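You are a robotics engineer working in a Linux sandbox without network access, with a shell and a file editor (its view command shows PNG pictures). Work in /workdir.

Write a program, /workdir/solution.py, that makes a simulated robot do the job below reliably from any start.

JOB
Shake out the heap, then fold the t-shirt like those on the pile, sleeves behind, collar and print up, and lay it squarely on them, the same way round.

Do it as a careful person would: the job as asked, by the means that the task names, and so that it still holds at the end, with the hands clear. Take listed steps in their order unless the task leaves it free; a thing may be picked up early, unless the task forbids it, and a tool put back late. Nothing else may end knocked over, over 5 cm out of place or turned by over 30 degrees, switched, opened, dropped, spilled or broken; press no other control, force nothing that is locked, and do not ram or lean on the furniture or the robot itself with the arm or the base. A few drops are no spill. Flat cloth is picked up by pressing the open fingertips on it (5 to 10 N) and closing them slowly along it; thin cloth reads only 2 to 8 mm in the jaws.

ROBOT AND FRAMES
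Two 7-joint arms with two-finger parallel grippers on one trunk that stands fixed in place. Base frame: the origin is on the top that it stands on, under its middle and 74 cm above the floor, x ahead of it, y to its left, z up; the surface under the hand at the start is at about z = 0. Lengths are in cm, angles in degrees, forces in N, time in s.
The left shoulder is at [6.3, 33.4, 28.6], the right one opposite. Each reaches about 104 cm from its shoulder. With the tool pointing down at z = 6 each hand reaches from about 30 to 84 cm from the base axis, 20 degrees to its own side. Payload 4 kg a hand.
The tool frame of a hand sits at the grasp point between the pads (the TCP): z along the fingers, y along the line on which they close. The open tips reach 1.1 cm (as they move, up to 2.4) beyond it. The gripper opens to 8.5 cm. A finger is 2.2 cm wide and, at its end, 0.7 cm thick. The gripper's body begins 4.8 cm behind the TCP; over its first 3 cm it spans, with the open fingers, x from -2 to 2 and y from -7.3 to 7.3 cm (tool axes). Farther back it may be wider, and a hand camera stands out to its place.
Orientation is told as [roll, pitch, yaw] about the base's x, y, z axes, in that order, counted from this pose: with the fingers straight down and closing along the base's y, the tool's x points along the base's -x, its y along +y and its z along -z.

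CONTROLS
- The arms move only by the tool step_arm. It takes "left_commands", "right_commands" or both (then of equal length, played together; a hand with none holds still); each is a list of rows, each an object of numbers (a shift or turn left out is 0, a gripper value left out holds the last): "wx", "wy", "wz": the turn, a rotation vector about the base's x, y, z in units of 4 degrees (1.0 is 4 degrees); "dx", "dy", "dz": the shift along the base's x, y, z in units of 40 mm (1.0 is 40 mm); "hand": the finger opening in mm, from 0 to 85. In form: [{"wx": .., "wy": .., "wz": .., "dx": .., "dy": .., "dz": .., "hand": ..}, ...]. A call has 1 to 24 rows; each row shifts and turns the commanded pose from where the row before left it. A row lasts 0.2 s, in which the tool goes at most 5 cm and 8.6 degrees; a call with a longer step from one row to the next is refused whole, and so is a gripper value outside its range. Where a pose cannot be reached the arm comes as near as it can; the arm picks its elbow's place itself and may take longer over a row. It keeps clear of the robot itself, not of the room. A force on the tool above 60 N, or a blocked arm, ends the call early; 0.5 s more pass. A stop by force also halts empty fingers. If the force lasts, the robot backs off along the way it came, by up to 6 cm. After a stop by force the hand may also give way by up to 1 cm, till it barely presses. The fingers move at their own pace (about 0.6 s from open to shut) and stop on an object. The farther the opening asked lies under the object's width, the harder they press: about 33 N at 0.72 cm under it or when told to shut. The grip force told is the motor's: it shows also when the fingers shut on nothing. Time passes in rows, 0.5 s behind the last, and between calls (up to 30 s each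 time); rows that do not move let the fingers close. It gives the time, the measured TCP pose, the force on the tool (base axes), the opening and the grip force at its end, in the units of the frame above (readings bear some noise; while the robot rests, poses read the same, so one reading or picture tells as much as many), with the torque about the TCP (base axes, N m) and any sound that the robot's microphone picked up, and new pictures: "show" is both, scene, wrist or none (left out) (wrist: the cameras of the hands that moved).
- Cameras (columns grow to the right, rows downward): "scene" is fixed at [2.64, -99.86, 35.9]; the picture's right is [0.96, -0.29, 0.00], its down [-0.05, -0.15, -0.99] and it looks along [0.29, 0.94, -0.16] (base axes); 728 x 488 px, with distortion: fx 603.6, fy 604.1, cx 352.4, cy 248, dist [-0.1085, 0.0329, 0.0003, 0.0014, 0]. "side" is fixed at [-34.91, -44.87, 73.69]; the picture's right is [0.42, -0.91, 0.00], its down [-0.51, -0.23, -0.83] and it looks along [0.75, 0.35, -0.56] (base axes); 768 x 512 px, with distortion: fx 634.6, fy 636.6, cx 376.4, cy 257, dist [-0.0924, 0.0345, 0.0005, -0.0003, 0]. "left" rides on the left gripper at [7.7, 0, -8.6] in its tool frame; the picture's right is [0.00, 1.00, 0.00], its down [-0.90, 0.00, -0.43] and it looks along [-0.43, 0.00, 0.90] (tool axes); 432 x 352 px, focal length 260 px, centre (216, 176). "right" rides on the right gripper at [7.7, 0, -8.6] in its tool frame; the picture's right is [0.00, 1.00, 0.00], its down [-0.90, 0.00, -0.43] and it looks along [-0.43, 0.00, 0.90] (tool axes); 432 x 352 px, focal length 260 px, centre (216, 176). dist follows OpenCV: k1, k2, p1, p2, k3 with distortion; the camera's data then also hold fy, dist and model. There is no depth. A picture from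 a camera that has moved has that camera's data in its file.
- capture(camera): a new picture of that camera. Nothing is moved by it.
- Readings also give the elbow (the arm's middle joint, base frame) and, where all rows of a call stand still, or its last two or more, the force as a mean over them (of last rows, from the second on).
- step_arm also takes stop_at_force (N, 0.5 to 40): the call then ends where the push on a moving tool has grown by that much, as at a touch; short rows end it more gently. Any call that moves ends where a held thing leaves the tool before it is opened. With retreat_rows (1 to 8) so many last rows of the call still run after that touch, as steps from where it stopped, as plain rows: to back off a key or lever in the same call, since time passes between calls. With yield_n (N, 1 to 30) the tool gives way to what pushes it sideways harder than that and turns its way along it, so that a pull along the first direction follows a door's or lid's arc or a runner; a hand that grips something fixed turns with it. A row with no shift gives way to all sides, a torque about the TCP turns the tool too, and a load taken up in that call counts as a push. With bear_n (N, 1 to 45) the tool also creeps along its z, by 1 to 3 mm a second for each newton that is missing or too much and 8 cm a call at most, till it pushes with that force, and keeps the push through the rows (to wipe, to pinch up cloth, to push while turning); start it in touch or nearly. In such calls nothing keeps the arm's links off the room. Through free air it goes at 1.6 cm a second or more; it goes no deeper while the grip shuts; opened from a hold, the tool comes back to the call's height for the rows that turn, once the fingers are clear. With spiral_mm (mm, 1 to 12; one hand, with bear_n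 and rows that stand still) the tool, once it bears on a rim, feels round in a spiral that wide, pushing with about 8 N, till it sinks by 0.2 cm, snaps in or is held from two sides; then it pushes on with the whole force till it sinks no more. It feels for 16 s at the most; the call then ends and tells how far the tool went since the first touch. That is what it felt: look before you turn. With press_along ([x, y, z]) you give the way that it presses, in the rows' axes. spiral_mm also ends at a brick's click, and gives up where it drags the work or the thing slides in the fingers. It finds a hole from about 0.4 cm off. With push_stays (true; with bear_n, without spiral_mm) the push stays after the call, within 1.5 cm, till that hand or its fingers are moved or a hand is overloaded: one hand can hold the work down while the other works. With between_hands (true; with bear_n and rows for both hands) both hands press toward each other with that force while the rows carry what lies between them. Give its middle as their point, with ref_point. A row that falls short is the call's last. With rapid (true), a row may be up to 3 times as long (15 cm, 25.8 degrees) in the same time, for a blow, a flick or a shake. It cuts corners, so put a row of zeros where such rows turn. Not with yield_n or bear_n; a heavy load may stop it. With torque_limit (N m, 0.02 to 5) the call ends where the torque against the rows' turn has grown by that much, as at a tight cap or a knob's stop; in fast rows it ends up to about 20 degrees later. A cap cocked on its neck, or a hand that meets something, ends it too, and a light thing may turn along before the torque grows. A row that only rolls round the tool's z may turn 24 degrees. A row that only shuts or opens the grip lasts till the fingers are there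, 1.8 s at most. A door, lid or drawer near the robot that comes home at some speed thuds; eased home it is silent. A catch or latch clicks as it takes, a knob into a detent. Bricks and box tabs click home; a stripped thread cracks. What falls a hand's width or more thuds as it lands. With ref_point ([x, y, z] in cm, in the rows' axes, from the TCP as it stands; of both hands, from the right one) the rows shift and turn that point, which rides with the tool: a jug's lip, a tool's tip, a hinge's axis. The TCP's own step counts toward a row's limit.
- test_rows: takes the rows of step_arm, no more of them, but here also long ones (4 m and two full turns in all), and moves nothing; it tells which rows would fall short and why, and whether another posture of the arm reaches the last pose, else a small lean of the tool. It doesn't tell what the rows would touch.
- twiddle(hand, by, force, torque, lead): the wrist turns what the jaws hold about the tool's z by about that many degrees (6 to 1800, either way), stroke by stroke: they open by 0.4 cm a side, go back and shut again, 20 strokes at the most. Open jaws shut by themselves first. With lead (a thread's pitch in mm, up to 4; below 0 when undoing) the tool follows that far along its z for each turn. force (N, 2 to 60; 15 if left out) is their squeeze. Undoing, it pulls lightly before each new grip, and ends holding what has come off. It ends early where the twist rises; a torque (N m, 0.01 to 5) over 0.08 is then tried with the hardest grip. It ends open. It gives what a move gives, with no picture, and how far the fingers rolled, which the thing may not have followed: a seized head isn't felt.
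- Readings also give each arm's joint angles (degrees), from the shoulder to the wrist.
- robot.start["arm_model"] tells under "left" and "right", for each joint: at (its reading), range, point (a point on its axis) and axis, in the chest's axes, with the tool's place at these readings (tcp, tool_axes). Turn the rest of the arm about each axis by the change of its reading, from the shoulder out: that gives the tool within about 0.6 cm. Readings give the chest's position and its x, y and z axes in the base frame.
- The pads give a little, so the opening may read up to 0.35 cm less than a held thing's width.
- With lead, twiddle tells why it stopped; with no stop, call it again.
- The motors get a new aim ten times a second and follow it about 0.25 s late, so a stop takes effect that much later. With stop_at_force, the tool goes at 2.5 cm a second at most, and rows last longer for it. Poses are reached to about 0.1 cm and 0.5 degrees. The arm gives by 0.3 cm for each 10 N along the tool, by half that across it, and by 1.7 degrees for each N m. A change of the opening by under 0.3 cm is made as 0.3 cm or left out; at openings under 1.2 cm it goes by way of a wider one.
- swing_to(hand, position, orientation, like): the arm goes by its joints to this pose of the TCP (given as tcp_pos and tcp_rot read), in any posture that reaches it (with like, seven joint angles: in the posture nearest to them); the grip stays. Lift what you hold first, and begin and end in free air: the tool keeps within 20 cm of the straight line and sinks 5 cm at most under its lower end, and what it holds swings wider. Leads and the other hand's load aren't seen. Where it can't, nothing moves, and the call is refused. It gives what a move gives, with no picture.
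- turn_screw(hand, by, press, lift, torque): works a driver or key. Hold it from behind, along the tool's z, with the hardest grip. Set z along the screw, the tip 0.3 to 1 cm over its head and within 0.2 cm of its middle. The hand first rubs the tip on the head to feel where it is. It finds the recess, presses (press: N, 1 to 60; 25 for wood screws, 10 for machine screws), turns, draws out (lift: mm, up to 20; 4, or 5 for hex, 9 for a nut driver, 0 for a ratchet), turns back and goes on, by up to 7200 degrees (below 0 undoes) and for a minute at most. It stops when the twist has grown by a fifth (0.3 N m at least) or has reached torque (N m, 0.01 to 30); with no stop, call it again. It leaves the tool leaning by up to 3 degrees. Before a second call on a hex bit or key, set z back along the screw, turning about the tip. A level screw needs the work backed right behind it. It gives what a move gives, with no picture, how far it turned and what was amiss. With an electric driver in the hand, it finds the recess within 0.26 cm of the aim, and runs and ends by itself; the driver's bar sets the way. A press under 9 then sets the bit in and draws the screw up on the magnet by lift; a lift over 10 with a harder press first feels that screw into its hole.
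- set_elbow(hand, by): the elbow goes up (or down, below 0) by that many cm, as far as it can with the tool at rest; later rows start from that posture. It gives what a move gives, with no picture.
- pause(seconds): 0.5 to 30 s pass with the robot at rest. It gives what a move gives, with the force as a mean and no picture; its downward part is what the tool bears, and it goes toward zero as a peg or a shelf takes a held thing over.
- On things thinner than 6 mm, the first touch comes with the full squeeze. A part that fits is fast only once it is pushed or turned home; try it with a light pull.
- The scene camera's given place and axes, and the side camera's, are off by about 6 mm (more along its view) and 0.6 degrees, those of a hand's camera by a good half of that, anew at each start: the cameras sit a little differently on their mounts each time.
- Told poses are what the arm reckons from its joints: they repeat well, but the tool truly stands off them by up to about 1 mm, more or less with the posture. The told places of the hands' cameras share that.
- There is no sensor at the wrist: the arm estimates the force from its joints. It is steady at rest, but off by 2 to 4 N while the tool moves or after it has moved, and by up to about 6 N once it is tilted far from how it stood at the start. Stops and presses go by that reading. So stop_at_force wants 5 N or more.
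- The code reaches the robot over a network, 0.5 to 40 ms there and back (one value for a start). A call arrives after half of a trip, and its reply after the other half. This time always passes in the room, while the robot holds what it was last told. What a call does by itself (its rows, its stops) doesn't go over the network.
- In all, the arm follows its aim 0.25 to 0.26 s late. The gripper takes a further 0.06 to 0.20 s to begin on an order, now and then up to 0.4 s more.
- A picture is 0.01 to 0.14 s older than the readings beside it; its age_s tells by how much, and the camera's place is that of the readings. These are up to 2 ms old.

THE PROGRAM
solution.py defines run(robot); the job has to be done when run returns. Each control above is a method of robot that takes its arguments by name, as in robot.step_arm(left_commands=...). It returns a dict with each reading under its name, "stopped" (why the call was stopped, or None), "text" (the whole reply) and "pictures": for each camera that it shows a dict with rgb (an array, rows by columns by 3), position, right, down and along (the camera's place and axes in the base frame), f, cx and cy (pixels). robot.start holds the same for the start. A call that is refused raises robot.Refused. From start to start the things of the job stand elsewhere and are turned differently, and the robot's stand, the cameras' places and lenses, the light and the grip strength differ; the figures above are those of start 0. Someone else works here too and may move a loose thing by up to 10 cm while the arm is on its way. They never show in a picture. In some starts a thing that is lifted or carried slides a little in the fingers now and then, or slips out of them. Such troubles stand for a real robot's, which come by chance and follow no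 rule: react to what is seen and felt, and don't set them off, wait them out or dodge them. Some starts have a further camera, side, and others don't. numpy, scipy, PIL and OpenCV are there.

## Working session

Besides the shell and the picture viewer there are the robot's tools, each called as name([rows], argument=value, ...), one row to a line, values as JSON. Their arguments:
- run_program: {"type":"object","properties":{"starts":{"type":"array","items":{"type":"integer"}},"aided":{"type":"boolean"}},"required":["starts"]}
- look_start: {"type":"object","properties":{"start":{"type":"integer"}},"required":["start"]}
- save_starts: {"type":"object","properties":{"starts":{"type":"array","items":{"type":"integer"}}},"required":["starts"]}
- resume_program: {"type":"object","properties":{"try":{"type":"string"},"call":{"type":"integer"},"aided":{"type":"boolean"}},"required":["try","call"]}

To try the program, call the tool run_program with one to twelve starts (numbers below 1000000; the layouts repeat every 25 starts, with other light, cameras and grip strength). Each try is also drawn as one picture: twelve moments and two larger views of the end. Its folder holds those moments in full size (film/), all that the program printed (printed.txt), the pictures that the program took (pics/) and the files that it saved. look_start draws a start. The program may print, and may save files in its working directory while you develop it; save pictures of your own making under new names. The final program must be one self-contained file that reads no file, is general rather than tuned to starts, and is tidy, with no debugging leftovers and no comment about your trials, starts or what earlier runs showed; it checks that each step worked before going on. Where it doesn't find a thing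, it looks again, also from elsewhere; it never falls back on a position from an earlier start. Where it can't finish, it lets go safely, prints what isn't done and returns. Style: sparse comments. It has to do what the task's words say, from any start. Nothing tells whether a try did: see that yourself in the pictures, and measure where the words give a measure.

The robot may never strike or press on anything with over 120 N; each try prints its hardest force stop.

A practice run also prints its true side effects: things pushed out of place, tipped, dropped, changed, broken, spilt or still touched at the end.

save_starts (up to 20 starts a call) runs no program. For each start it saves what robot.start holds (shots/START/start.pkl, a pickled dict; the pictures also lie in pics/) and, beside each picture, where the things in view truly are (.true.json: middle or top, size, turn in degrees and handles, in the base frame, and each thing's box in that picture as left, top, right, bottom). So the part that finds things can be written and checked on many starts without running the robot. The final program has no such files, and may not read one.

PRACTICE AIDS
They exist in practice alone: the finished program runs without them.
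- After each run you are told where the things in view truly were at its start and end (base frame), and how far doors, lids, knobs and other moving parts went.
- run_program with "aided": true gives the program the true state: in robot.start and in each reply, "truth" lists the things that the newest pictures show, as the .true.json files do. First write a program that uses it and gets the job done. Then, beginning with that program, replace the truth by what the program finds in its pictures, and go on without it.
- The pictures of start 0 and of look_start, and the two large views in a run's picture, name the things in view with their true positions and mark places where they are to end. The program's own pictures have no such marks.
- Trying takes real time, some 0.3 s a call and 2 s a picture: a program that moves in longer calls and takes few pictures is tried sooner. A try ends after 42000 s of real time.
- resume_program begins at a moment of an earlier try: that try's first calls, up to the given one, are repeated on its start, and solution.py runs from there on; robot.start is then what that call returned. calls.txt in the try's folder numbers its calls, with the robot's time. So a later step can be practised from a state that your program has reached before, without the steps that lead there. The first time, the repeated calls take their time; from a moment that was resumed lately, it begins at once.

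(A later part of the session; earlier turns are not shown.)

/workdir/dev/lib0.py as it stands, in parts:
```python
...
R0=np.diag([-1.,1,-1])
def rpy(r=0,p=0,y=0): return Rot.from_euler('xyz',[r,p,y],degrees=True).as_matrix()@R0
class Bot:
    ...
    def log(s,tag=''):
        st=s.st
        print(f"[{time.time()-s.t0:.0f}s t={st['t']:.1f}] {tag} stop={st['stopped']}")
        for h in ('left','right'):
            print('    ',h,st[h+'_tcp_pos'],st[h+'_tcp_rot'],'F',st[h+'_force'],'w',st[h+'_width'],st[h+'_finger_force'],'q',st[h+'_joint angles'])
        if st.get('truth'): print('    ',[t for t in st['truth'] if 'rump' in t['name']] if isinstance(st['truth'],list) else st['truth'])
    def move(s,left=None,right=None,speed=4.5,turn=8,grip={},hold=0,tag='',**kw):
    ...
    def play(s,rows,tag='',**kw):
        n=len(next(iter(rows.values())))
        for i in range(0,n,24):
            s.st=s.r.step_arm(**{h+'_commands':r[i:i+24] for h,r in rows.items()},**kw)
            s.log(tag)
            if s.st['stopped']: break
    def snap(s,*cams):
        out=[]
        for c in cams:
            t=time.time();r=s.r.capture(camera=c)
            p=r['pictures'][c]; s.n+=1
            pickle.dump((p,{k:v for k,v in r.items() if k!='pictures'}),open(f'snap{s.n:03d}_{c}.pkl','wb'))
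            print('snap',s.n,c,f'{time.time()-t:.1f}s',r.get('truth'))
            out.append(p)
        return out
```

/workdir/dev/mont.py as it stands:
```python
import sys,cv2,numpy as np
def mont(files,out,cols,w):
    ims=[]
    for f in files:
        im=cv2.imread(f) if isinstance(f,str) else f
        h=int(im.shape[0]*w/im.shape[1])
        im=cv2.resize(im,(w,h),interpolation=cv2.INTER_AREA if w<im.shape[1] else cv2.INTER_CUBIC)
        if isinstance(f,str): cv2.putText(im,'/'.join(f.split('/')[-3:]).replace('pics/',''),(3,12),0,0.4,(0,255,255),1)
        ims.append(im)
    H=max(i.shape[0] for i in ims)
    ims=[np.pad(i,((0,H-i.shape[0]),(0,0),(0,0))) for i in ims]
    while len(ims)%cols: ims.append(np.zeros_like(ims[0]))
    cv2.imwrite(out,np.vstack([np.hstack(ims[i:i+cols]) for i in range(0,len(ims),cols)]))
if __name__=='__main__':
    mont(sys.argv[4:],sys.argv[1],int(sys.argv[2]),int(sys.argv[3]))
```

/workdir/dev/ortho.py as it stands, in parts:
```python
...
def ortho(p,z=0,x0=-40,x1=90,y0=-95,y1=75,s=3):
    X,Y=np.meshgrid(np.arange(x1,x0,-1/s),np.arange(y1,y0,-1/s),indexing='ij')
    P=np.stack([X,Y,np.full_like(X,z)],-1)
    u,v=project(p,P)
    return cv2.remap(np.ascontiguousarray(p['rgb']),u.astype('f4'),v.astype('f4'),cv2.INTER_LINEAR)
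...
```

View /workdir/dev/a.png

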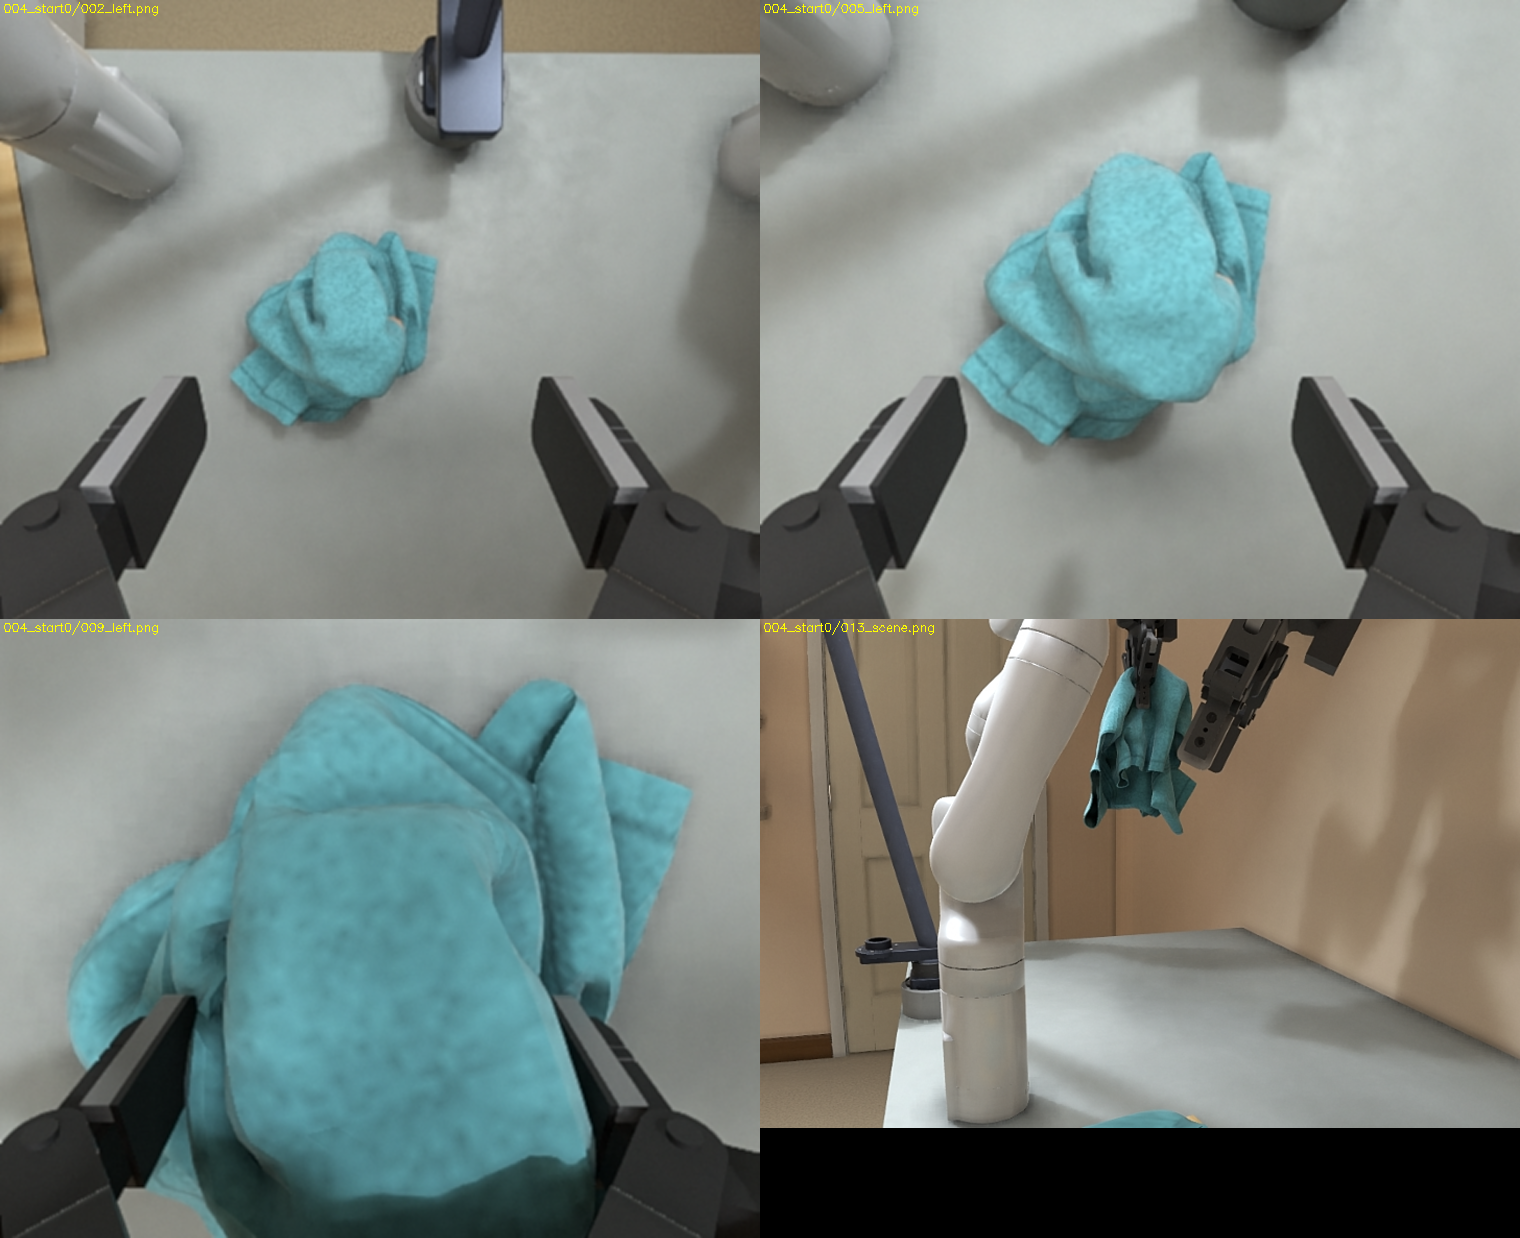

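```bash
cd /workdir; which gcc g++ cc clang; python3 -c "import numba" ; python3 -c "import mujoco"; python3 -c "import matplotlib"; python3 -c "import torch";python3 -c "import sklearn"; cat > dev/ov.py <<'E'
import sys,pickle,cv2,numpy as np,json
sys.path.insert(0,'/workdir/dev')
from ortho import ortho
def load(f):
    if f.endswith('.pkl'): return pickle.load(open(f,'rb'))[0]
    p=json.load(open(f[:-4]+'.json')); p['rgb']=cv2.imread(f)[...,::-1].copy(); return p
def view(f,z,x0,x1,y0,y1,s,step=5,pts=()):
    p=load(f)
    im=ortho(p,z,x0,x1,y0,y1,s)[...,::-1].copy()
    ov=im.copy()
    for x in range(int(np.ceil(x0/step))*step,int(x1)+1,step):
        cv2.line(ov,(0,int((x1-x)*s)),(9999,int((x1-x)*s)),(0,0,0),1); cv2.putText(im,str(x),(0,int((x1-x)*s)),0,.4,(0,0,255),1)
    for y in range(int(np.ceil(y0/step))*step,int(y1)+1,step):
        cv2.line(ov,(int((y1-y)*s),0),(int((y1-y)*s),9999),(0,0,0),1); cv2.putText(im,str(y),(int((y1-y)*s),12),0,.4,(0,0,255),1)
    im=cv2.addWeighted(im,.8,ov,.2,0)
    for q in pts: cv2.circle(im,(int((y1-q[1])*s),int((x1-q[0])*s)),4,(255,0,255),2)
    return im
if __name__=='__main__':
    a=sys.argv
    cv2.imwrite('/workdir/dev/a.png',view(a[1],*map(float,a[2:8]),pts=eval(a[8]) if len(a)>8 else ()))
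E
python3 dev/ov.py runs/004_start0/pics/005_left.png 0.3 5 42 -30 8 20 "[[16.2, -11.8, 0.1], [23.4, -10.9, 0.1], [29.1, -21.1, 0.1], [18.5, -3.6, 0.1],[32.5,-13.5]]"
```

```text
which: no gcc in (/usr/local/sbin:/usr/local/bin:/usr/sbin:/usr/bin:/sbin:/bin)
which: no g++ in (/usr/local/sbin:/usr/local/bin:/usr/sbin:/usr/bin:/sbin:/bin)
which: no cc in (/usr/local/sbin:/usr/local/bin:/usr/sbin:/usr/bin:/sbin:/bin)
which: no clang in (/usr/local/sbin:/usr/local/bin:/usr/sbin:/usr/bin:/sbin:/bin)
Traceback (most recent call last):
  File "<string>", line 1, in <module>
    import numba
ModuleNotFoundError: No module named 'numba'
Traceback (most recent call last):
  File "<string>", line 1, in <module>
    import matplotlib
ModuleNotFoundError: No module named 'matplotlib'
Traceback (most recent call last):
  File "<string>", line 1, in <module>
    import torch
ModuleNotFoundError: No module named 'torch'
Traceback (most recent call last):
  File "<string>", line 1, in <module>
    import sklearn
ModuleNotFoundError: No module named 'sklearn'
```

View /workdir/dev/a.png

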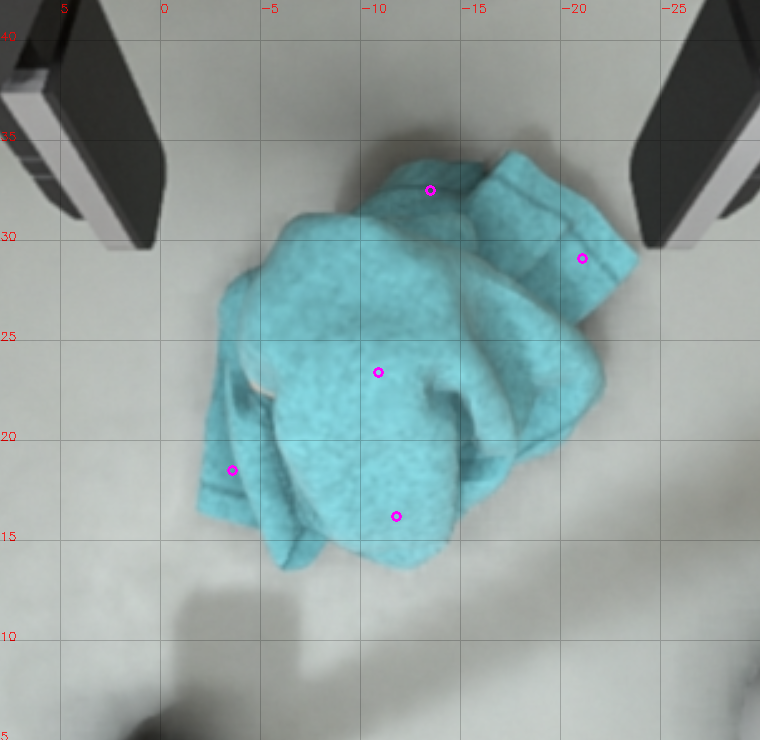

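```bash
cd /workdir; python3 - <<'E'
s=open('dev/lib0.py').read()
s=s.replace("""        if st.get('truth'): print('    ',[t for t in st['truth'] if 'rump' in t['name']] if isinstance(st['truth'],list) else st['truth'])""","""        for t in st.get('truth') or []:
            if 'own_corners' in t: print('     T',t['own_corners'],t['neck'],t['lies_open'],t['top_z'])""")
s=s.replace("""print('snap',s.n,c,f'{time.time()-t:.1f}s',r.get('truth'))""","""print('snap',s.n,c)""")
s=s.replace("""            pickle.dump((p,{k:v for k,v in r.items() if k!='pictures'}),open(f'snap{s.n:03d}_{c}.pkl','wb'))\n""","")
open('dev/lib0.py','w').write(s)
E
cat > dev/e2.py <<'E'
def run(robot):
    b=Bot(robot)
    A=[30.3,-19.8];B=[18,-3.2]
    b.move(left=(B+[14],rpy(0,0,0)),right=(A+[14],rpy(0,0,-40)),grip={'left':40,'right':45})
    b.move(left=(B+[3.0],None),right=(A+[3.0],None),speed=3)
    b.snap('left','right')
    b.play({'left':[{}]*5,'right':[{}]*5},'bear',bear_n=7)
    print(b.st['text'])
    r=[{'hand':w} for w in (32,24,16,8,0,0)]
    b.play({'left':r,'right':r},'close',bear_n=7)
    print(b.st['text'])
    b.snap('left','right')
    b.move(left=([28,5,25],rpy(0,0,0)),right=([34,-20,25],rpy(0,0,0)),speed=4)
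    b.move(left=([38,14,45],rpy(0,0,0)),right=([38,-24,45],rpy(0,0,0)),speed=4)
    b.snap('scene','side')
    for w in (44,48,52):
        b.move(left=([38,-5+w/2,45],None),right=([38,-5-w/2,45],None),speed=3,hold=2)
        b.snap('scene','side')
        if abs(b.st['left_force'][1]-b.st['right_force'][1])>10: break
E
cat dev/lib0.py dev/e2.py > solution.py
```

```text
(no output)
```

run_program(starts=[0], aided=true)

```text
start 0: the program ran to its end; ended at 17 s after 21 calls; force stops 0; side effects: none; picture: runs/005_start0/film.png
truly, at the start (base frame, cm): rumpled teal t-shirt middle [24.1, -11.3, 3.2], its own corners (two of the hem, then the upper outer ends) [[16.2, -11.8, 0.1], [23.4, -10.9, 0.1], [29.1, -21.1, 0.1], [18.5, -3.6, 0.1]], the middle of its top edge [32.5, -13.5, 0.5], 21% lying open; folded teal t-shirt middle [15.7, -56.9, 3.6], turned -79.0 degrees
truly, at the end (base frame, cm): rumpled teal t-shirt middle [24.1, -11.3, 3.2], its own corners (two of the hem, then the upper outer ends) [[16.2, -11.8, 0.1], [23.4, -10.9, 0.1], [29.1, -21.1, 0.1], [18.5, -3.6, 0.1]], the middle of its top edge [32.5, -13.5, 0.5], 21% lying open
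[0.14, 0.03, 0.02]
right_width: 0.0
right_finger_force: 27.0
right_joint angles: [83.7, 45.4, 95.3, 134.4, -52.5, 63.7, -172.3]
right_elbow: [10.49, -2.9, 57.7]
left joints allow a turn about the tool's z of: [130.0, 0.0]
right joints allow a turn about the tool's z of: [0.0, -360.0]
chest position: [0.0, -0.0, 28.57]
chest axes: [[1.0, 0.0, 0.0], [0.0, 1.0, 0.0], [0.0, 0.0, 1.0]]
snap 3 left
snap 4 right
[9s t=11.3]  stop=None
     left [28.06, 5.01, 24.94] [-0.2, -0.1, 0.0] F [-0.8, -2.0, 0.2] w 0.0 26.6 q [37.3, 11.1, -16.9, 106.0, 3.5, 63.3, 124.5]
     right [34.07, -20.06, 25.06] [-0.2, 0.0, -0.1] F [-1.9, -1.4, 0.0] w 0.0 26.6 q [93.1, 37.1, 107.6, 114.9, -35.6, 80.1, -154.5]
     T [[16.2, -11.8, 0.1], [23.4, -10.9, 0.1], [29.1, -21.1, 0.1], [18.5, -3.6, 0.1]] [32.5, -13.5, 0.5] 0.21 11.1
[11s t=13.4]  stop=None
     left [37.92, 14.04, 45.05] [-0.2, -0.1, 0.0] F [-0.4, -2.3, -0.7] w 0.0 26.8 q [22.8, 8.7, -9.6, 70.7, 1.4, 100.5, 148.0]
     right [37.9, -24.01, 45.02] [-0.2, 0.1, -0.2] F [-0.3, -1.4, 0.0] w 0.0 26.8 q [83.6, 25.3, 109.2, 78.8, -25.0, 108.3, -161.2]
     T [[16.2, -11.8, 0.1], [23.4, -10.9, 0.1], [29.1, -21.1, 0.1], [18.5, -3.6, 0.1]] [32.5, -13.5, 0.5] 0.21 11.1
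snap 5 scene
snap 6 side
[13s t=14.5]  stop=None
     left [38.06, 16.9, 45.01] [-0.1, -0.1, 0.0] F [0.3, -2.5, 0.3] w 0.0 26.5 q [19.5, 6.9, -8.2, 72.9, 0.9, 100.1, 152.5]
     right [38.02, -26.95, 44.98] [-0.2, 0.1, -0.2] F [-0.8, 0.1, 1.6] w 0.0 26.3 q [81.6, 23.4, 109.2, 79.7, -22.9, 107.0, -158.1]
     T [[16.2, -11.8, 0.1], [23.4, -10.9, 0.1], [29.1, -21.1, 0.1], [18.5, -3.6, 0.1]] [32.5, -13.5, 0.5] 0.21 11.1
snap 7 scene
snap 8 side
[15s t=15.7]  stop=None
     left [37.93, 19.07, 44.95] [-0.1, -0.1, 0.0] F [1.0, -2.3, -0.7] w 0.0 27.0 q [17.2, 5.4, -7.0, 74.7, 0.6, 99.8, 155.9]
     right [38.04, -29.02, 44.96] [-0.2, 0.1, -0.2] F [-0.6, 0.4, 2.0] w 0.0 26.6 q [80.0, 22.1, 109.1, 80.2, -21.6, 106.2, -156.0]
     T [[16.2, -11.8, 0.1], [23.4, -10.9, 0.1], [29.1, -21.1, 0.1], [18.5, -3.6, 0.1]] [32.5, -13.5, 0.5] 0.21 11.1
snap 9 scene
snap 10 side
[17s t=16.8]  stop=None
     left [38.03, 20.94, 45.05] [-0.1, -0.1, 0.0] F [-0.1, -2.4, -0.2] w 0.0 27.2 q [15.2, 4.6, -5.8, 75.5, 0.4, 99.9, 159.1]
     right [37.96, -31.0, 45.04] [-0.2, 0.1, -0.2] F [-0.1, 0.1, 0.0] w 0.0 26.8 q [78.9, 20.1, 108.4, 80.4, -19.5, 105.3, -155.0]
     T [[16.2, -11.8, 0.1], [23.4, -10.9, 0.1], [29.1, -21.1, 0.1], [18.5, -3.6, 0.1]] [32.5, -13.5, 0.5] 0.21 11.1
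snap 11 scene
snap 12 side
```

```bash
cd /workdir; grep -v "^     T" runs/005_start0/printed.txt | cut -c1-220 | head -56
```

```text
[3s t=3.9]  stop=None
     left [18.06, -3.17, 14.04] [0.0, 0.1, 0.0] F [0.0, -1.0, -0.4] w 3.96 0.2 q [58.4, 23.8, -17.1, 112.6, 9.4, 45.0, 99.1]
     right [31.42, -22.38, 16.11] [0.2, 0.0, -36.0] F [-0.7, -0.9, 1.2] w 4.52 0.1 q [86.9, 43.5, 103.0, 130.6, -46.0, 69.2, -175.0]
[4s t=5.4]  stop=None
     left [18.01, -3.15, 13.08] [0.0, 0.2, 0.1] F [-0.2, -0.2, 1.1] w 3.96 0.1 q [58.8, 24.9, -16.8, 113.3, 10.0, 43.3, 98.5]
     right [31.16, -21.84, 13.58] [0.2, 0.0, -35.9] F [-0.4, -1.0, 0.9] w 4.52 0.0 q [85.2, 44.4, 97.7, 133.2, -50.1, 65.1, -173.8]
snap 1 left
snap 2 right
[5s t=6.9] bear stop=None
     left [17.99, -3.19, 12.34] [0.1, 0.2, 0.1] F [0.0, -0.6, 1.2] w 3.96 0.0 q [59.0, 25.7, -16.6, 113.7, 10.4, 42.1, 98.1]
     right [31.1, -21.84, 12.94] [0.1, 0.0, -36.0] F [0.0, -1.3, 1.4] w 4.52 0.0 q [84.5, 44.9, 96.5, 133.8, -51.2, 64.4, -173.1]
t: 6.9
left_tcp_pos: [17.99, -3.19, 12.34]
left_tcp_rot: [0.1, 0.2, 0.1]
left_force: [0.0, -0.6, 1.2]
left_mean force: [0.26, -0.66, 1.44]
left_moment: [0.08, -0.05, -0.08]
left_width: 3.96
left_finger_force: 0.0
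left_joint angles: [59.0, 25.7, -16.6, 113.7, 10.4, 42.1, 98.1]
left_elbow: [15.79, 17.8, 66.6]
right_tcp_pos: [31.1, -21.84, 12.94]
right_tcp_rot: [0.1, 0.0, -36.0]
right_force: [0.0, -1.3, 1.4]
right_mean force: [-0.07, -0.83, 1.03]
right_moment: [0.15, -0.05, 0.07]
right_width: 4.52
right_finger_force: 0.0
right_joint angles: [84.5, 44.9, 96.5, 133.8, -51.2, 64.4, -173.1]
right_elbow: [10.08, -3.1, 57.91]
left joints allow a turn about the tool's z of: [130.0, 0.0]
right joints allow a turn about the tool's z of: [0.0, -360.0]
chest position: [0.0, -0.0, 28.57]
chest axes: [[1.0, 0.0, 0.0], [0.0, 1.0, 0.0], [0.0, 0.0, 1.0]]
[7s t=9.6] close stop=None
     left [17.96, -3.15, 11.38] [0.1, 0.2, 0.1] F [0.3, -1.8, 2.4] w 0.0 26.8 q [59.3, 26.7, -16.3, 114.5, 11.0, 40.3, 97.5]
     right [31.08, -21.8, 12.31] [0.2, 0.0, -36.0] F [0.6, -1.0, 1.4] w 0.0 27.0 q [83.7, 45.4, 95.3, 134.4, -52.5, 63.7, -172.3]
t: 9.6
left_tcp_pos: [17.96, -3.15, 11.38]
left_tcp_rot: [0.1, 0.2, 0.1]
left_force: [0.3, -1.8, 2.4]
left_mean force: [0.04, -1.29, 1.29]
left_moment: [0.14, 0.04, -0.03]
left_width: 0.0
left_finger_force: 26.8
left_joint angles: [59.3, 26.7, -16.3, 114.5, 11.0, 40.3, 97.5]
left_elbow: [16.09, 17.09, 66.19]
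right_tcp_pos: [31.08, -21.8, 12.31]
right_tcp_rot: [0.2, 0.0, -36.0]
right_force: [0.6, -1.0, 1.4]
right_mean force: [-0.04, -1.09, 1.25]
right_moment: [0.14, 0.03, 0.02]
right_width: 0.0
right_finger_force: 27.0
right_joint angles: [83.7, 45.4, 95.3, 134.4, -52.5, 63.7, -172.3]
right_elbow: [10.49, -2.9, 57.7]
```

```bash
cd /workdir; cat > dev/kin0.py <<'E'
class Arm:
    def __init__(s,start,h):
        m=start['arm_model'][h]; s.h=h
        A=np.array(start['chest axes']).T; c=np.array(start['chest position'])
        s.q0=np.array(m['at']); s.lim=np.array(m['range'])
        s.pt=np.array(m['point'])@A.T+c; ax=np.array(m['axis'])@A.T; s.ax=ax/np.linalg.norm(ax,axis=1)[:,None]
        s.tcp=A@np.array(m['tcp'])+c; s.R=A@np.array(m['tool_axes']).T
    def fk(s,q):
        R=np.eye(3);t=np.zeros(3);P=[];Z=[]
        Rs=Rot.from_rotvec(s.ax*np.radians(np.array(q)-s.q0)[:,None]).as_matrix()
        for i in range(7):
            P.append(R@s.pt[i]+t);Z.append(R@s.ax[i])
            t=t+R@(s.pt[i]-Rs[i]@s.pt[i]);R=R@Rs[i]
        return R@s.tcp+t,R@s.R,np.array(P),np.array(Z)
    def ik(s,p,R,q,fix=None,it=60):
        q=np.array(q,float)
        for _ in range(it):
            p1,R1,P,Z=s.fk(q)
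            e=np.r_[(p-p1)/30,Rot.from_matrix(R@R1.T).as_rotvec()]
            if np.abs(e).max()<1e-4: break
            J=np.vstack([np.cross(Z,p1-P).T/30,Z.T])
            if fix is not None: J[:,fix]=0
            d=J.T@np.linalg.solve(J@J.T+1e-3*np.eye(6),e)
            q+=np.degrees(d*min(1,.4/np.abs(d).max()))
        return q,np.abs(e).max()
    def up(s,p,R):
        p=np.array(p,float);sg=1 if s.h=='right' else -1
        az=np.degrees(np.arctan2(p[1]-s.pt[0][1],p[0]-s.pt[0][0]))
        best=None
        for q7 in (-120,0,120):
            q,e=s.ik(p,R,[sg*az,30,0,90,0,60,q7],fix=2)
            q=(q+180)%360-180
            if best is None or e<best[1]: best=q,e
            if e<1e-3:break
        return best[0]
E
cat > dev/t.py <<'E'
exec(open('dev/lib0.py').read());exec(open('dev/kin0.py').read())
np.set_printoptions(precision=2,suppress=True)
st=pickle.load(open('shots/0/start.pkl','rb'))
for h,q in (('left',[59.3, 26.7, -16.3, 114.5, 11.0, 40.3, 97.5]),('right',[83.7, 45.4, 95.3, 134.4, -52.5, 63.7, -172.3])):
    a=Arm(st,h); print(a.fk(q)[:3]); print(a.fk([0]*7))
    for yaw in (0,90,180,-90): print(yaw,a.up([30,-20,10],rpy(0,0,yaw)))
E
python3 dev/t.py
```

```text
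(array([17.95, -3.17, 11.39]), array([[-1., -0., -0.],
       [-0.,  1., -0.],
       [ 0., -0., -1.]]), array([[ 6.01, 33.  , 15.74],
       [ 6.48, 33.27, 28.57],
       [11.85, 25.47, 47.37],
       [16.06, 17.17, 66.24],
       [17.19,  3.62, 50.42],
       [18.06, -3.17, 42.34],
       [17.99, -3.18, 25.59]]))
(array([  6.  ,  32.85, 133.03]), array([[-1., -0., -0.],
       [ 0., -1., -0.],
       [-0., -0.,  1.]]), array([[  6.01,  33.  ,  15.74],
       [  6.02,  33.54,  28.57],
       [  6.01,  34.17,  49.61],
       [  6.01,  33.53,  70.64],
       [  6.  ,  32.89,  91.49],
       [  6.  ,  32.88, 102.08],
       [  6.  ,  32.86, 118.83]]), array([[ 0.,  0., -1.],
       [ 0.,  1.,  0.],
       [-0., -0.,  1.],
       [ 0.,  1.,  0.],
       [-0., -0.,  1.],
       [ 0.,  1.,  0.],
       [-0., -0.,  1.]]))
0 [ 65.49  47.65   0.    72.88   0.    59.47 114.48]
90 [65.49 47.64  0.   72.89  0.   59.46 24.49]
180 [ 65.49  47.64   0.    72.91   0.    59.46 -65.52]
-90 [  65.5    47.64    0.     72.9     0.     59.46 -155.52]
(array([ 31.07, -21.84,  12.3 ]), array([[-0.81,  0.59,  0.  ],
       [ 0.59,  0.81,  0.  ],
       [ 0.  ,  0.  , -1.  ]]), array([[  5.99, -33.  ,  15.74],
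       [  6.52, -33.06,  28.57],
       [  8.8 , -18.24,  43.35],
       [ 10.57,  -2.92,  57.66],
       [ 24.16, -15.39,  47.96],
       [ 31.03, -21.94,  43.25],
       [ 31.06, -21.88,  26.5 ]]))
(array([  5.98, -32.85, 133.03]), array([[-1., -0., -0.],
       [ 0., -1.,  0.],
       [-0.,  0.,  1.]]), array([[  5.99, -33.  ,  15.74],
       [  5.98, -33.54,  28.57],
       [  5.98, -34.18,  49.62],
       [  5.99, -33.53,  70.65],
       [  5.99, -32.9 ,  91.49],
       [  5.99, -32.88, 102.08],
       [  5.98, -32.86, 118.83]]), array([[ 0.,  0.,  1.],
       [ 0.,  1.,  0.],
       [ 0., -0., -1.],
       [ 0.,  1., -0.],
       [ 0., -0., -1.],
       [ 0.,  1.,  0.],
       [ 0., -0., -1.]]))
0 [ 28.17  17.41   0.   134.68  -0.02  27.92 151.87]
90 [  28.18   17.4     0.    134.69   -0.02   27.92 -118.14]
180 [ 28.16  17.4    0.   134.7   -0.01  27.91 -28.13]
-90 [ 28.15  17.41   0.   134.68  -0.02  27.92  61.89]
```

```bash
cd /workdir; cat >> dev/lib0.py <<'E'
    def swing(s,h,p,R,q=None):
        a=Arm(s.r.start if 'arm_model' in s.r.start else START,h)
        if q is None: q=a.up(p,R)
        e=Rot.from_matrix(R@R0).as_euler('xyz',degrees=True)
        s.st=s.r.swing_to(hand=h,position=[float(x) for x in p],orientation=[float(x) for x in e],like=[float(x) for x in q])
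        s.log(f'swing {h} {np.round(q)}')
START=pickle.load(open('/workdir/shots/0/start.pkl','rb'))
E
cat > dev/e2.py <<'E'
def run(robot):
    b=Bot(robot)
    A=[30.3,-19.8];B=[18,-3.2]
    print(robot.test_rows(left_commands=[{'dx':-10},{'dz':-5},{'dx':30}]))
    b.swing('right',A+[18],rpy(0,0,140))
    b.swing('left',B+[18],rpy(0,0,180))
    b.move(left=(B+[3.0],None),right=(A+[3.0],None),speed=4,grip={'left':40,'right':45})
    b.snap('left','right')
    b.play({'left':[{}]*5,'right':[{}]*5},'bear',bear_n=7)
    r=[{'hand':w} for w in (32,24,16,8,0,0)]
    b.play({'left':r,'right':r},'close',bear_n=7)
    b.snap('left','right')
    b.move(left=([28,5,25],rpy(0,0,180)),right=([34,-20,25],rpy(0,0,180)),speed=4)
    b.move(left=([38,14,45],None),right=([38,-24,45],None),speed=4)
    b.snap('scene','side')
    for w in (44,48,52):
        b.move(left=([38,-5+w/2,45],None),right=([38,-5-w/2,45],None),speed=3,hold=2)
        b.snap('scene','side')
        if abs(b.st['left_force'][1]-b.st['right_force'][1])>10: break
E
cat dev/lib0.py dev/kin0.py dev/e2.py > solution.py
```

```text
(no output)
```

run_program(starts=[0], aided=true)

```text
start 0: the program ran to its end; ended at 31 s after 17 calls; force stops 0; side effects: sun tee is still touched; picture: runs/006_start0/film.png
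truly, at the start (base frame, cm): rumpled teal t-shirt middle [24.1, -11.3, 3.2], its own corners (two of the hem, then the upper outer ends) [[16.2, -11.8, 0.1], [23.4, -10.9, 0.1], [29.1, -21.1, 0.1], [18.5, -3.6, 0.1]], the middle of its top edge [32.5, -13.5, 0.5], 21% lying open; folded teal t-shirt middle [15.7, -56.9, 3.6], turned -79.0 degrees
truly, at the end (base frame, cm): rumpled teal t-shirt middle [37.3, -3.5, 35.1], its own corners (two of the hem, then the upper outer ends) [[36.1, 10.4, 16.7], [33.7, -16.9, 17.4], [37.6, -26.9, 42.3], [38.9, 16.8, 42.0]], the middle of its top edge [38.6, -4.3, 33.0], 15% lying open
] 0.21 11.1
[15s t=17.2]  stop=None
     left [17.98, -3.11, 2.91] [0.1, 0.2, -179.9] F [0.1, -0.7, 2.4] w 4.03 0.9 q [72.0, 36.3, 0.6, 119.1, -0.4, 24.4, -71.3]
     right [30.26, -19.78, 2.98] [0.2, -0.2, 139.8] F [-0.2, -1.0, 2.4] w 4.52 0.1 q [28.2, 30.8, 0.1, 137.8, -1.0, 11.7, -67.3]
     T [[16.2, -11.8, 0.1], [23.4, -11.0, 0.1], [29.0, -21.0, 0.1], [18.5, -3.7, 0.1]] [32.5, -13.5, 0.5] 0.21 10.8
snap 1 left
snap 2 right
[34s t=18.8] bear stop=None
     left [17.96, -3.29, 2.7] [0.5, 0.3, -179.9] F [0.6, 0.3, 5.7] w 4.09 0.4 q [72.1, 36.6, 0.5, 119.3, -0.5, 23.5, -71.3]
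     right [30.29, -19.8, 2.54] [0.1, -0.2, 139.8] F [-0.6, -0.6, 1.4] w 4.52 0.1 q [28.1, 31.6, 0.1, 138.0, -1.0, 10.6, -67.2]
     T [[16.2, -11.8, 0.1], [23.4, -11.0, 0.1], [28.9, -21.1, 0.1], [18.6, -3.7, 0.1]] [32.5, -13.5, 0.5] 0.21 10.6
[135s t=25.9] close stop=None
     left [18.03, -3.32, 2.9] [0.4, 0.0, -179.9] F [0.4, -1.1, 7.1] w 0.36 31.2 q [71.5, 36.4, 0.2, 119.0, -0.6, 24.3, -70.8]
     right [30.32, -19.8, 2.68] [-0.2, 0.0, 139.9] F [-0.6, -0.4, 5.9] w 0.63 5.0 q [28.4, 31.3, 0.3, 138.2, -1.1, 10.3, -67.1]
     T [[16.1, -11.6, 0.1], [23.4, -11.0, 0.1], [30.1, -19.8, 0.1], [19.0, -3.1, 0.0]] [32.6, -13.7, 0.5] 0.2 10.4
snap 3 left
snap 4 right
[161s t=27.9]  stop=None
     left [27.9, 5.21, 24.74] [-0.3, -0.1, 179.9] F [-0.1, -1.8, -0.9] w 0.36 30.3 q [53.1, 10.3, 1.8, 106.7, -0.2, 63.3, -51.2]
     right [33.94, -20.01, 24.73] [0.3, 0.1, 179.9] F [-0.7, -0.7, 0.0] w 0.63 4.0 q [17.0, 4.6, -8.6, 113.7, 1.1, 61.9, -26.2]
     T [[23.0, -3.8, 0.2], [31.0, -13.8, 3.6], [33.8, -20.1, 22.1], [28.9, 5.4, 21.8]] [38.7, -7.2, 10.1] 0.25 24.0
[182s t=29.8]  stop=None
     left [37.93, 14.02, 45.01] [-0.2, -0.1, 179.8] F [-0.9, -2.0, -0.8] w 0.36 31.0 q [38.2, 8.5, 9.5, 70.9, -1.3, 100.9, -28.8]
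     right [38.02, -24.05, 45.06] [0.2, 0.2, 179.9] F [-0.5, 0.9, -0.7] w 0.63 4.5 q [12.0, 3.1, -3.9, 77.0, 0.4, 99.8, -15.9]
     T [[38.8, 9.9, 14.9], [37.3, -19.3, 16.8], [37.9, -24.2, 42.4], [38.9, 14.2, 42.1]] [39.0, -3.8, 31.9] 0.14 44.4
snap 5 scene
snap 6 side
[197s t=31.0]  stop=None
     left [37.94, 16.74, 44.95] [0.1, -0.2, 179.6] F [-1.0, -8.9, 0.1] w 0.33 29.4 q [35.6, 6.6, 10.6, 73.4, -1.4, 100.2, -24.8]
     right [37.98, -26.69, 45.06] [-0.1, 0.0, -179.9] F [0.1, 6.2, 0.8] w 0.73 6.6 q [9.2, 2.2, -1.7, 77.9, -0.1, 99.8, -10.8]
     T [[36.1, 10.4, 16.7], [33.8, -16.9, 17.4], [37.6, -26.9, 42.3], [38.9, 16.8, 42.0]] [38.5, -4.3, 33.0] 0.15 44.3
snap 7 scene
snap 8 side
```

```bash
cd /workdir; head -12 runs/006_start0/printed.txt | cut -c1-900; ls runs/006_start0/pics/*.png; python3 dev/mont.py dev/a.png 3 640 $(ls runs/006_start0/pics/*.png | tail -8 | grep -v "scene" ) $(ls runs/006_start0/pics/*scene.png | tail -1) 2>&1 | tail -1
```

```text
{'stopped': None, 'text': "left hand would fall short: row 2, 3 (row 2: the arm would meet the robot's body; short by 4.7 cm and 0.0 degrees; no clear posture reaches the last pose from here)", 'left hand would fall short': "row 2, 3 (row 2: the arm would meet the robot's body; short by 4.7 cm and 0.0 degrees; no clear posture reaches the last pose from here)", 'truth': [{'name': 'rumpled teal t-shirt', 'centre': [24.1, -11.3, 3.2], 'corners': [[29.0, -23.0, 0.8], [34.1, -15.6, 0.2], [16.9, -1.4, 0.3], [13.9, -6.3, 0.4]], 'top_z': 11.1, 'own_corners': [[16.2, -11.8, 0.1], [23.4, -10.9, 0.1], [29.1, -21.1, 0.1], [18.5, -3.6, 0.1]], 'lies_open': 0.21, 'neck': [32.5, -13.5, 0.5]}, {'name': 'folded teal t-shirt', 'centre': [15.7, -56.9, 3.6], 'size': [18.9, 22.9, 2.1], 'yaw': -79.0, 'tilt': 0, 'foot_top_z': [2.6, 4.7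]}], 'pictures': {}}
[3s t=4.7] swing right [ 28.   6.   0. 127.  -0.  47. -68.] stop=None
     left [45.95, -1.02, 37.21] [0.0, 0.0, -0.1] F [-0.5, 0.2, 0.3] w 8.51 0.0 q [34.7, 30.9, -11.7, 53.5, 6.0, 96.1, 136.0]
     right [30.28, -19.82, 17.98] [0.1, -0.2, 139.9] F [0.7, -1.5, 0.1] w 8.51 0.1 q [32.4, 6.3, 4.8, 126.7, -0.9, 47.2, -67.1]
     T [[16.2, -11.8, 0.1], [23.4, -10.9, 0.1], [29.1, -21.1, 0.1], [18.5, -3.6, 0.1]] [32.5, -13.5, 0.5] 0.21 11.1
[9s t=15.8] swing left [ 71.  19.   0. 110.   0.  52. -71.] stop=None
     left [18.03, -3.22, 18.04] [0.0, 0.2, -180.0] F [0.7, -1.8, -0.7] w 8.51 0.0 q [72.2, 18.7, 0.8, 109.6, -0.1, 51.7, -71.4]
     right [30.29, -19.82, 17.98] [0.1, -0.2, 139.8] F [0.7, -1.5, 0.0] w 8.51 0.0 q [32.4, 6.3, 4.8, 126.7, -0.9, 47.2, -67.1]
     T [[16.2, -11.8, 0.1], [23.4, -10.9, 0.1], [29.1, -21.1, 0.1], [18.5, -3.6, 0.1]] [32.5, -13.5, 0.5] 0.21 11.1
[15s t=17.2]  stop=None
     left [17.98, -3.11, 2.91] [0.1, 0.2, -179.9] F [0.1, -0.7, 2.4] w 4.03 0.9 q [72.0, 36.3, 0.6, 119.1, -0.4, 24.4, -71.3]
     right [30.26, -19.78, 2.98] [0.2, -0.2, 139.8] F [-0.2, -1.0, 2.4] w 4.52 0.1 q [28.2, 30.8, 0.1, 137.8, -1.0, 11.7, -67.3]
runs/006_start0/pics/000_left.png
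runs/006_start0/pics/000_right.png
runs/006_start0/pics/000_scene.png
runs/006_start0/pics/000_side.png
runs/006_start0/pics/006_left.png
runs/006_start0/pics/007_right.png
runs/006_start0/pics/011_left.png
runs/006_start0/pics/012_right.png
runs/006_start0/pics/015_scene.png
runs/006_start0/pics/016_side.png
runs/006_start0/pics/018_scene.png
runs/006_start0/pics/019_side.png
```

View /workdir/dev/a.png

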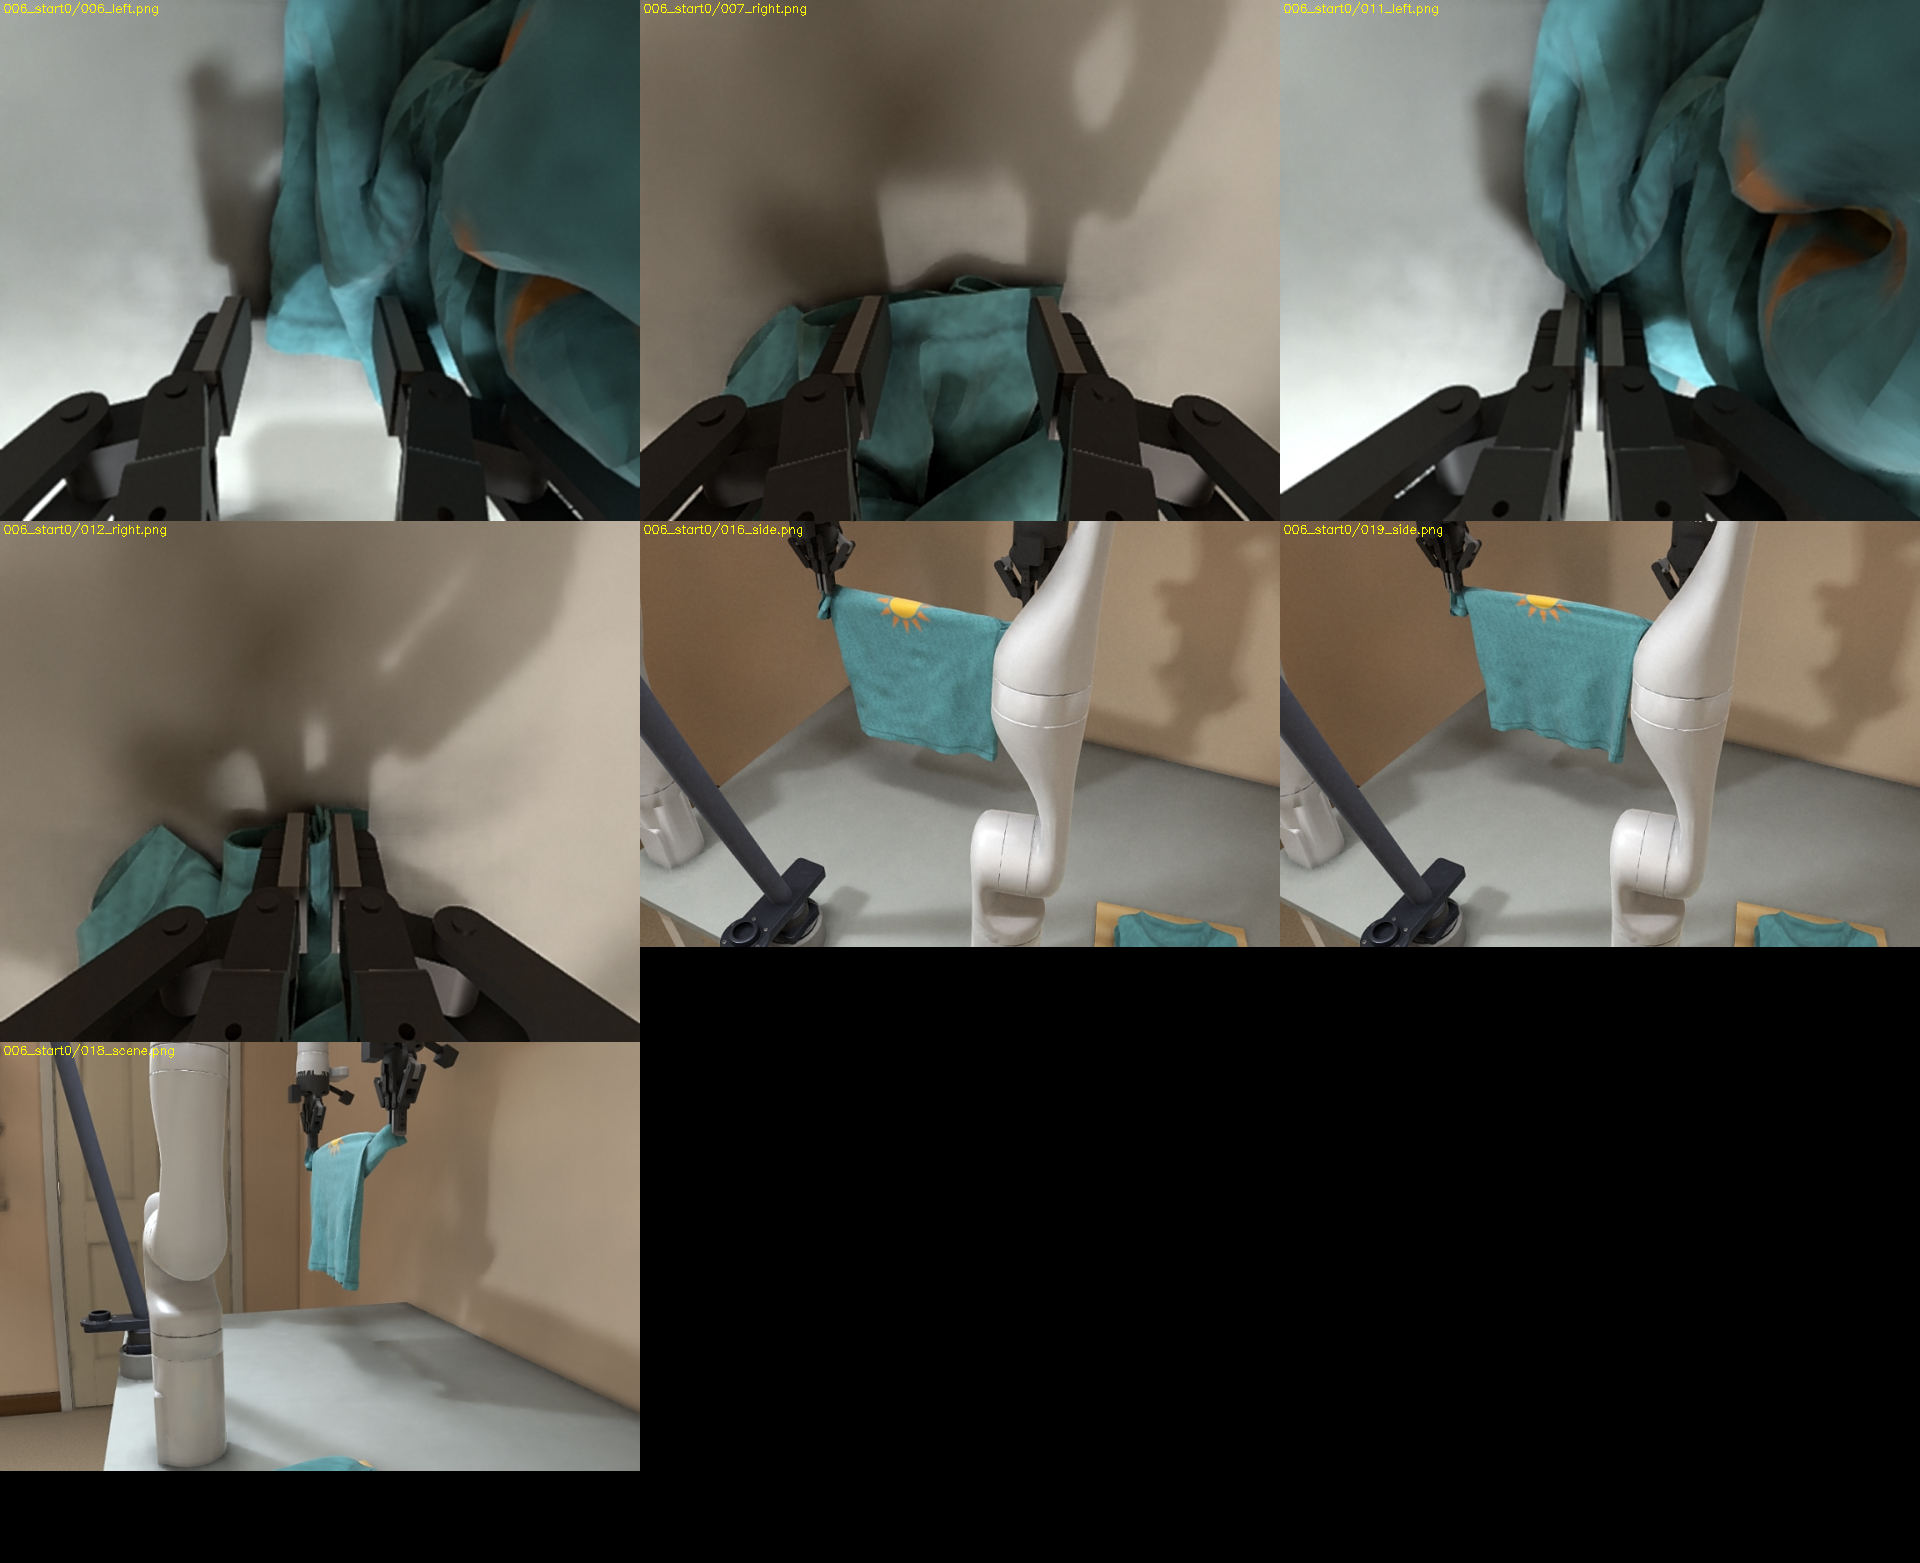

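```bash
cd /workdir; cat > dev/e3.py <<'E'
def both(b,steps,tag='',**kw):
    r=[dict(dx=x/4,dy=y/4,dz=z/4) for x,y,z in steps]
    b.play({'left':r,'right':r},tag,**kw)
def run(robot):
    b=Bot(robot)
    V={41.61:0,39.49:1,39.85:2}.get(robot.start['right_tcp_pos'][0],3)
    print('variant',V)
    A=[30.3,-19.8];B=[18,-3.2]
    b.swing('right',A+[18],rpy(0,0,140))
    b.swing('left',B+[18],rpy(0,0,180))
    b.move(left=(B+[2.7],None),right=(A+[2.7],None),speed=4,grip={'left':35,'right':40})
    r=[{}]*2+[{'hand':0}]
    if V==1: r=[{}]*2+[{'hand':w} for w in (28,20,12,6,0)]+[{}]
    if V==2: r=[{}]*2+[{'hand':w,'dx':0.002} for w in (28,20,12,6,0,0,0)]
    if V==3: r=[{'dz':-0.05}]+[{'hand':w,'dz':0.01} for w in (28,20,12,6,0,0,0)]
    b.play({'left':r,'right':r},'close',**({'bear_n':7} if V<3 else {}))
    b.move(left=([28,5,25],rpy(0,0,180)),right=([34,-20,25],rpy(0,0,180)),speed=4.9)
    b.move(left=([45,15,45],None),right=([45,-25,45],None),speed=4.9)
    if V==1: both(b,[(0,0,-12),(0,0,0),(0,0,12),(0,0,0)]*2,'shake',rapid=True)
    if V>=2: both(b,[(-12,0,0),(0,0,0),(12,0,0),(0,0,0)]*2,'shake',rapid=True)
    b.snap('scene','side')
    if V==2:
        b.move(left=([25,15,32],None),right=([25,-25,32],None),speed=4.9)
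        b.move(left=([56,15,4],None),right=([56,-25,4],None),speed=4.9)
    elif V==3:
        both(b,[(14,0,0),(0,0,-12),(-8,0,-12),(-10,0,-10),(-10,0,-7)],'fling',rapid=True)
    else:
        b.move(left=([58,15,30],None),right=([58,-25,30],None),speed=4.9)
        b.move(left=([28,15,4],None),right=([28,-25,4],None),speed=4.9)
    b.play({'left':[{'hand':40,'dz':.01}]*3+[{'dz':1}]*4,'right':[{'hand':40,'dz':.01}]*3+[{'dz':1}]*4},'open')
    b.move(left=([40,-5,48],rpy(0,-20,180)),right=([40,-50,40],None),grip={'left':85})
    b.snap('left','side')
E
cat dev/lib0.py dev/kin0.py dev/e3.py > solution.py
```

```text
(no output)
```

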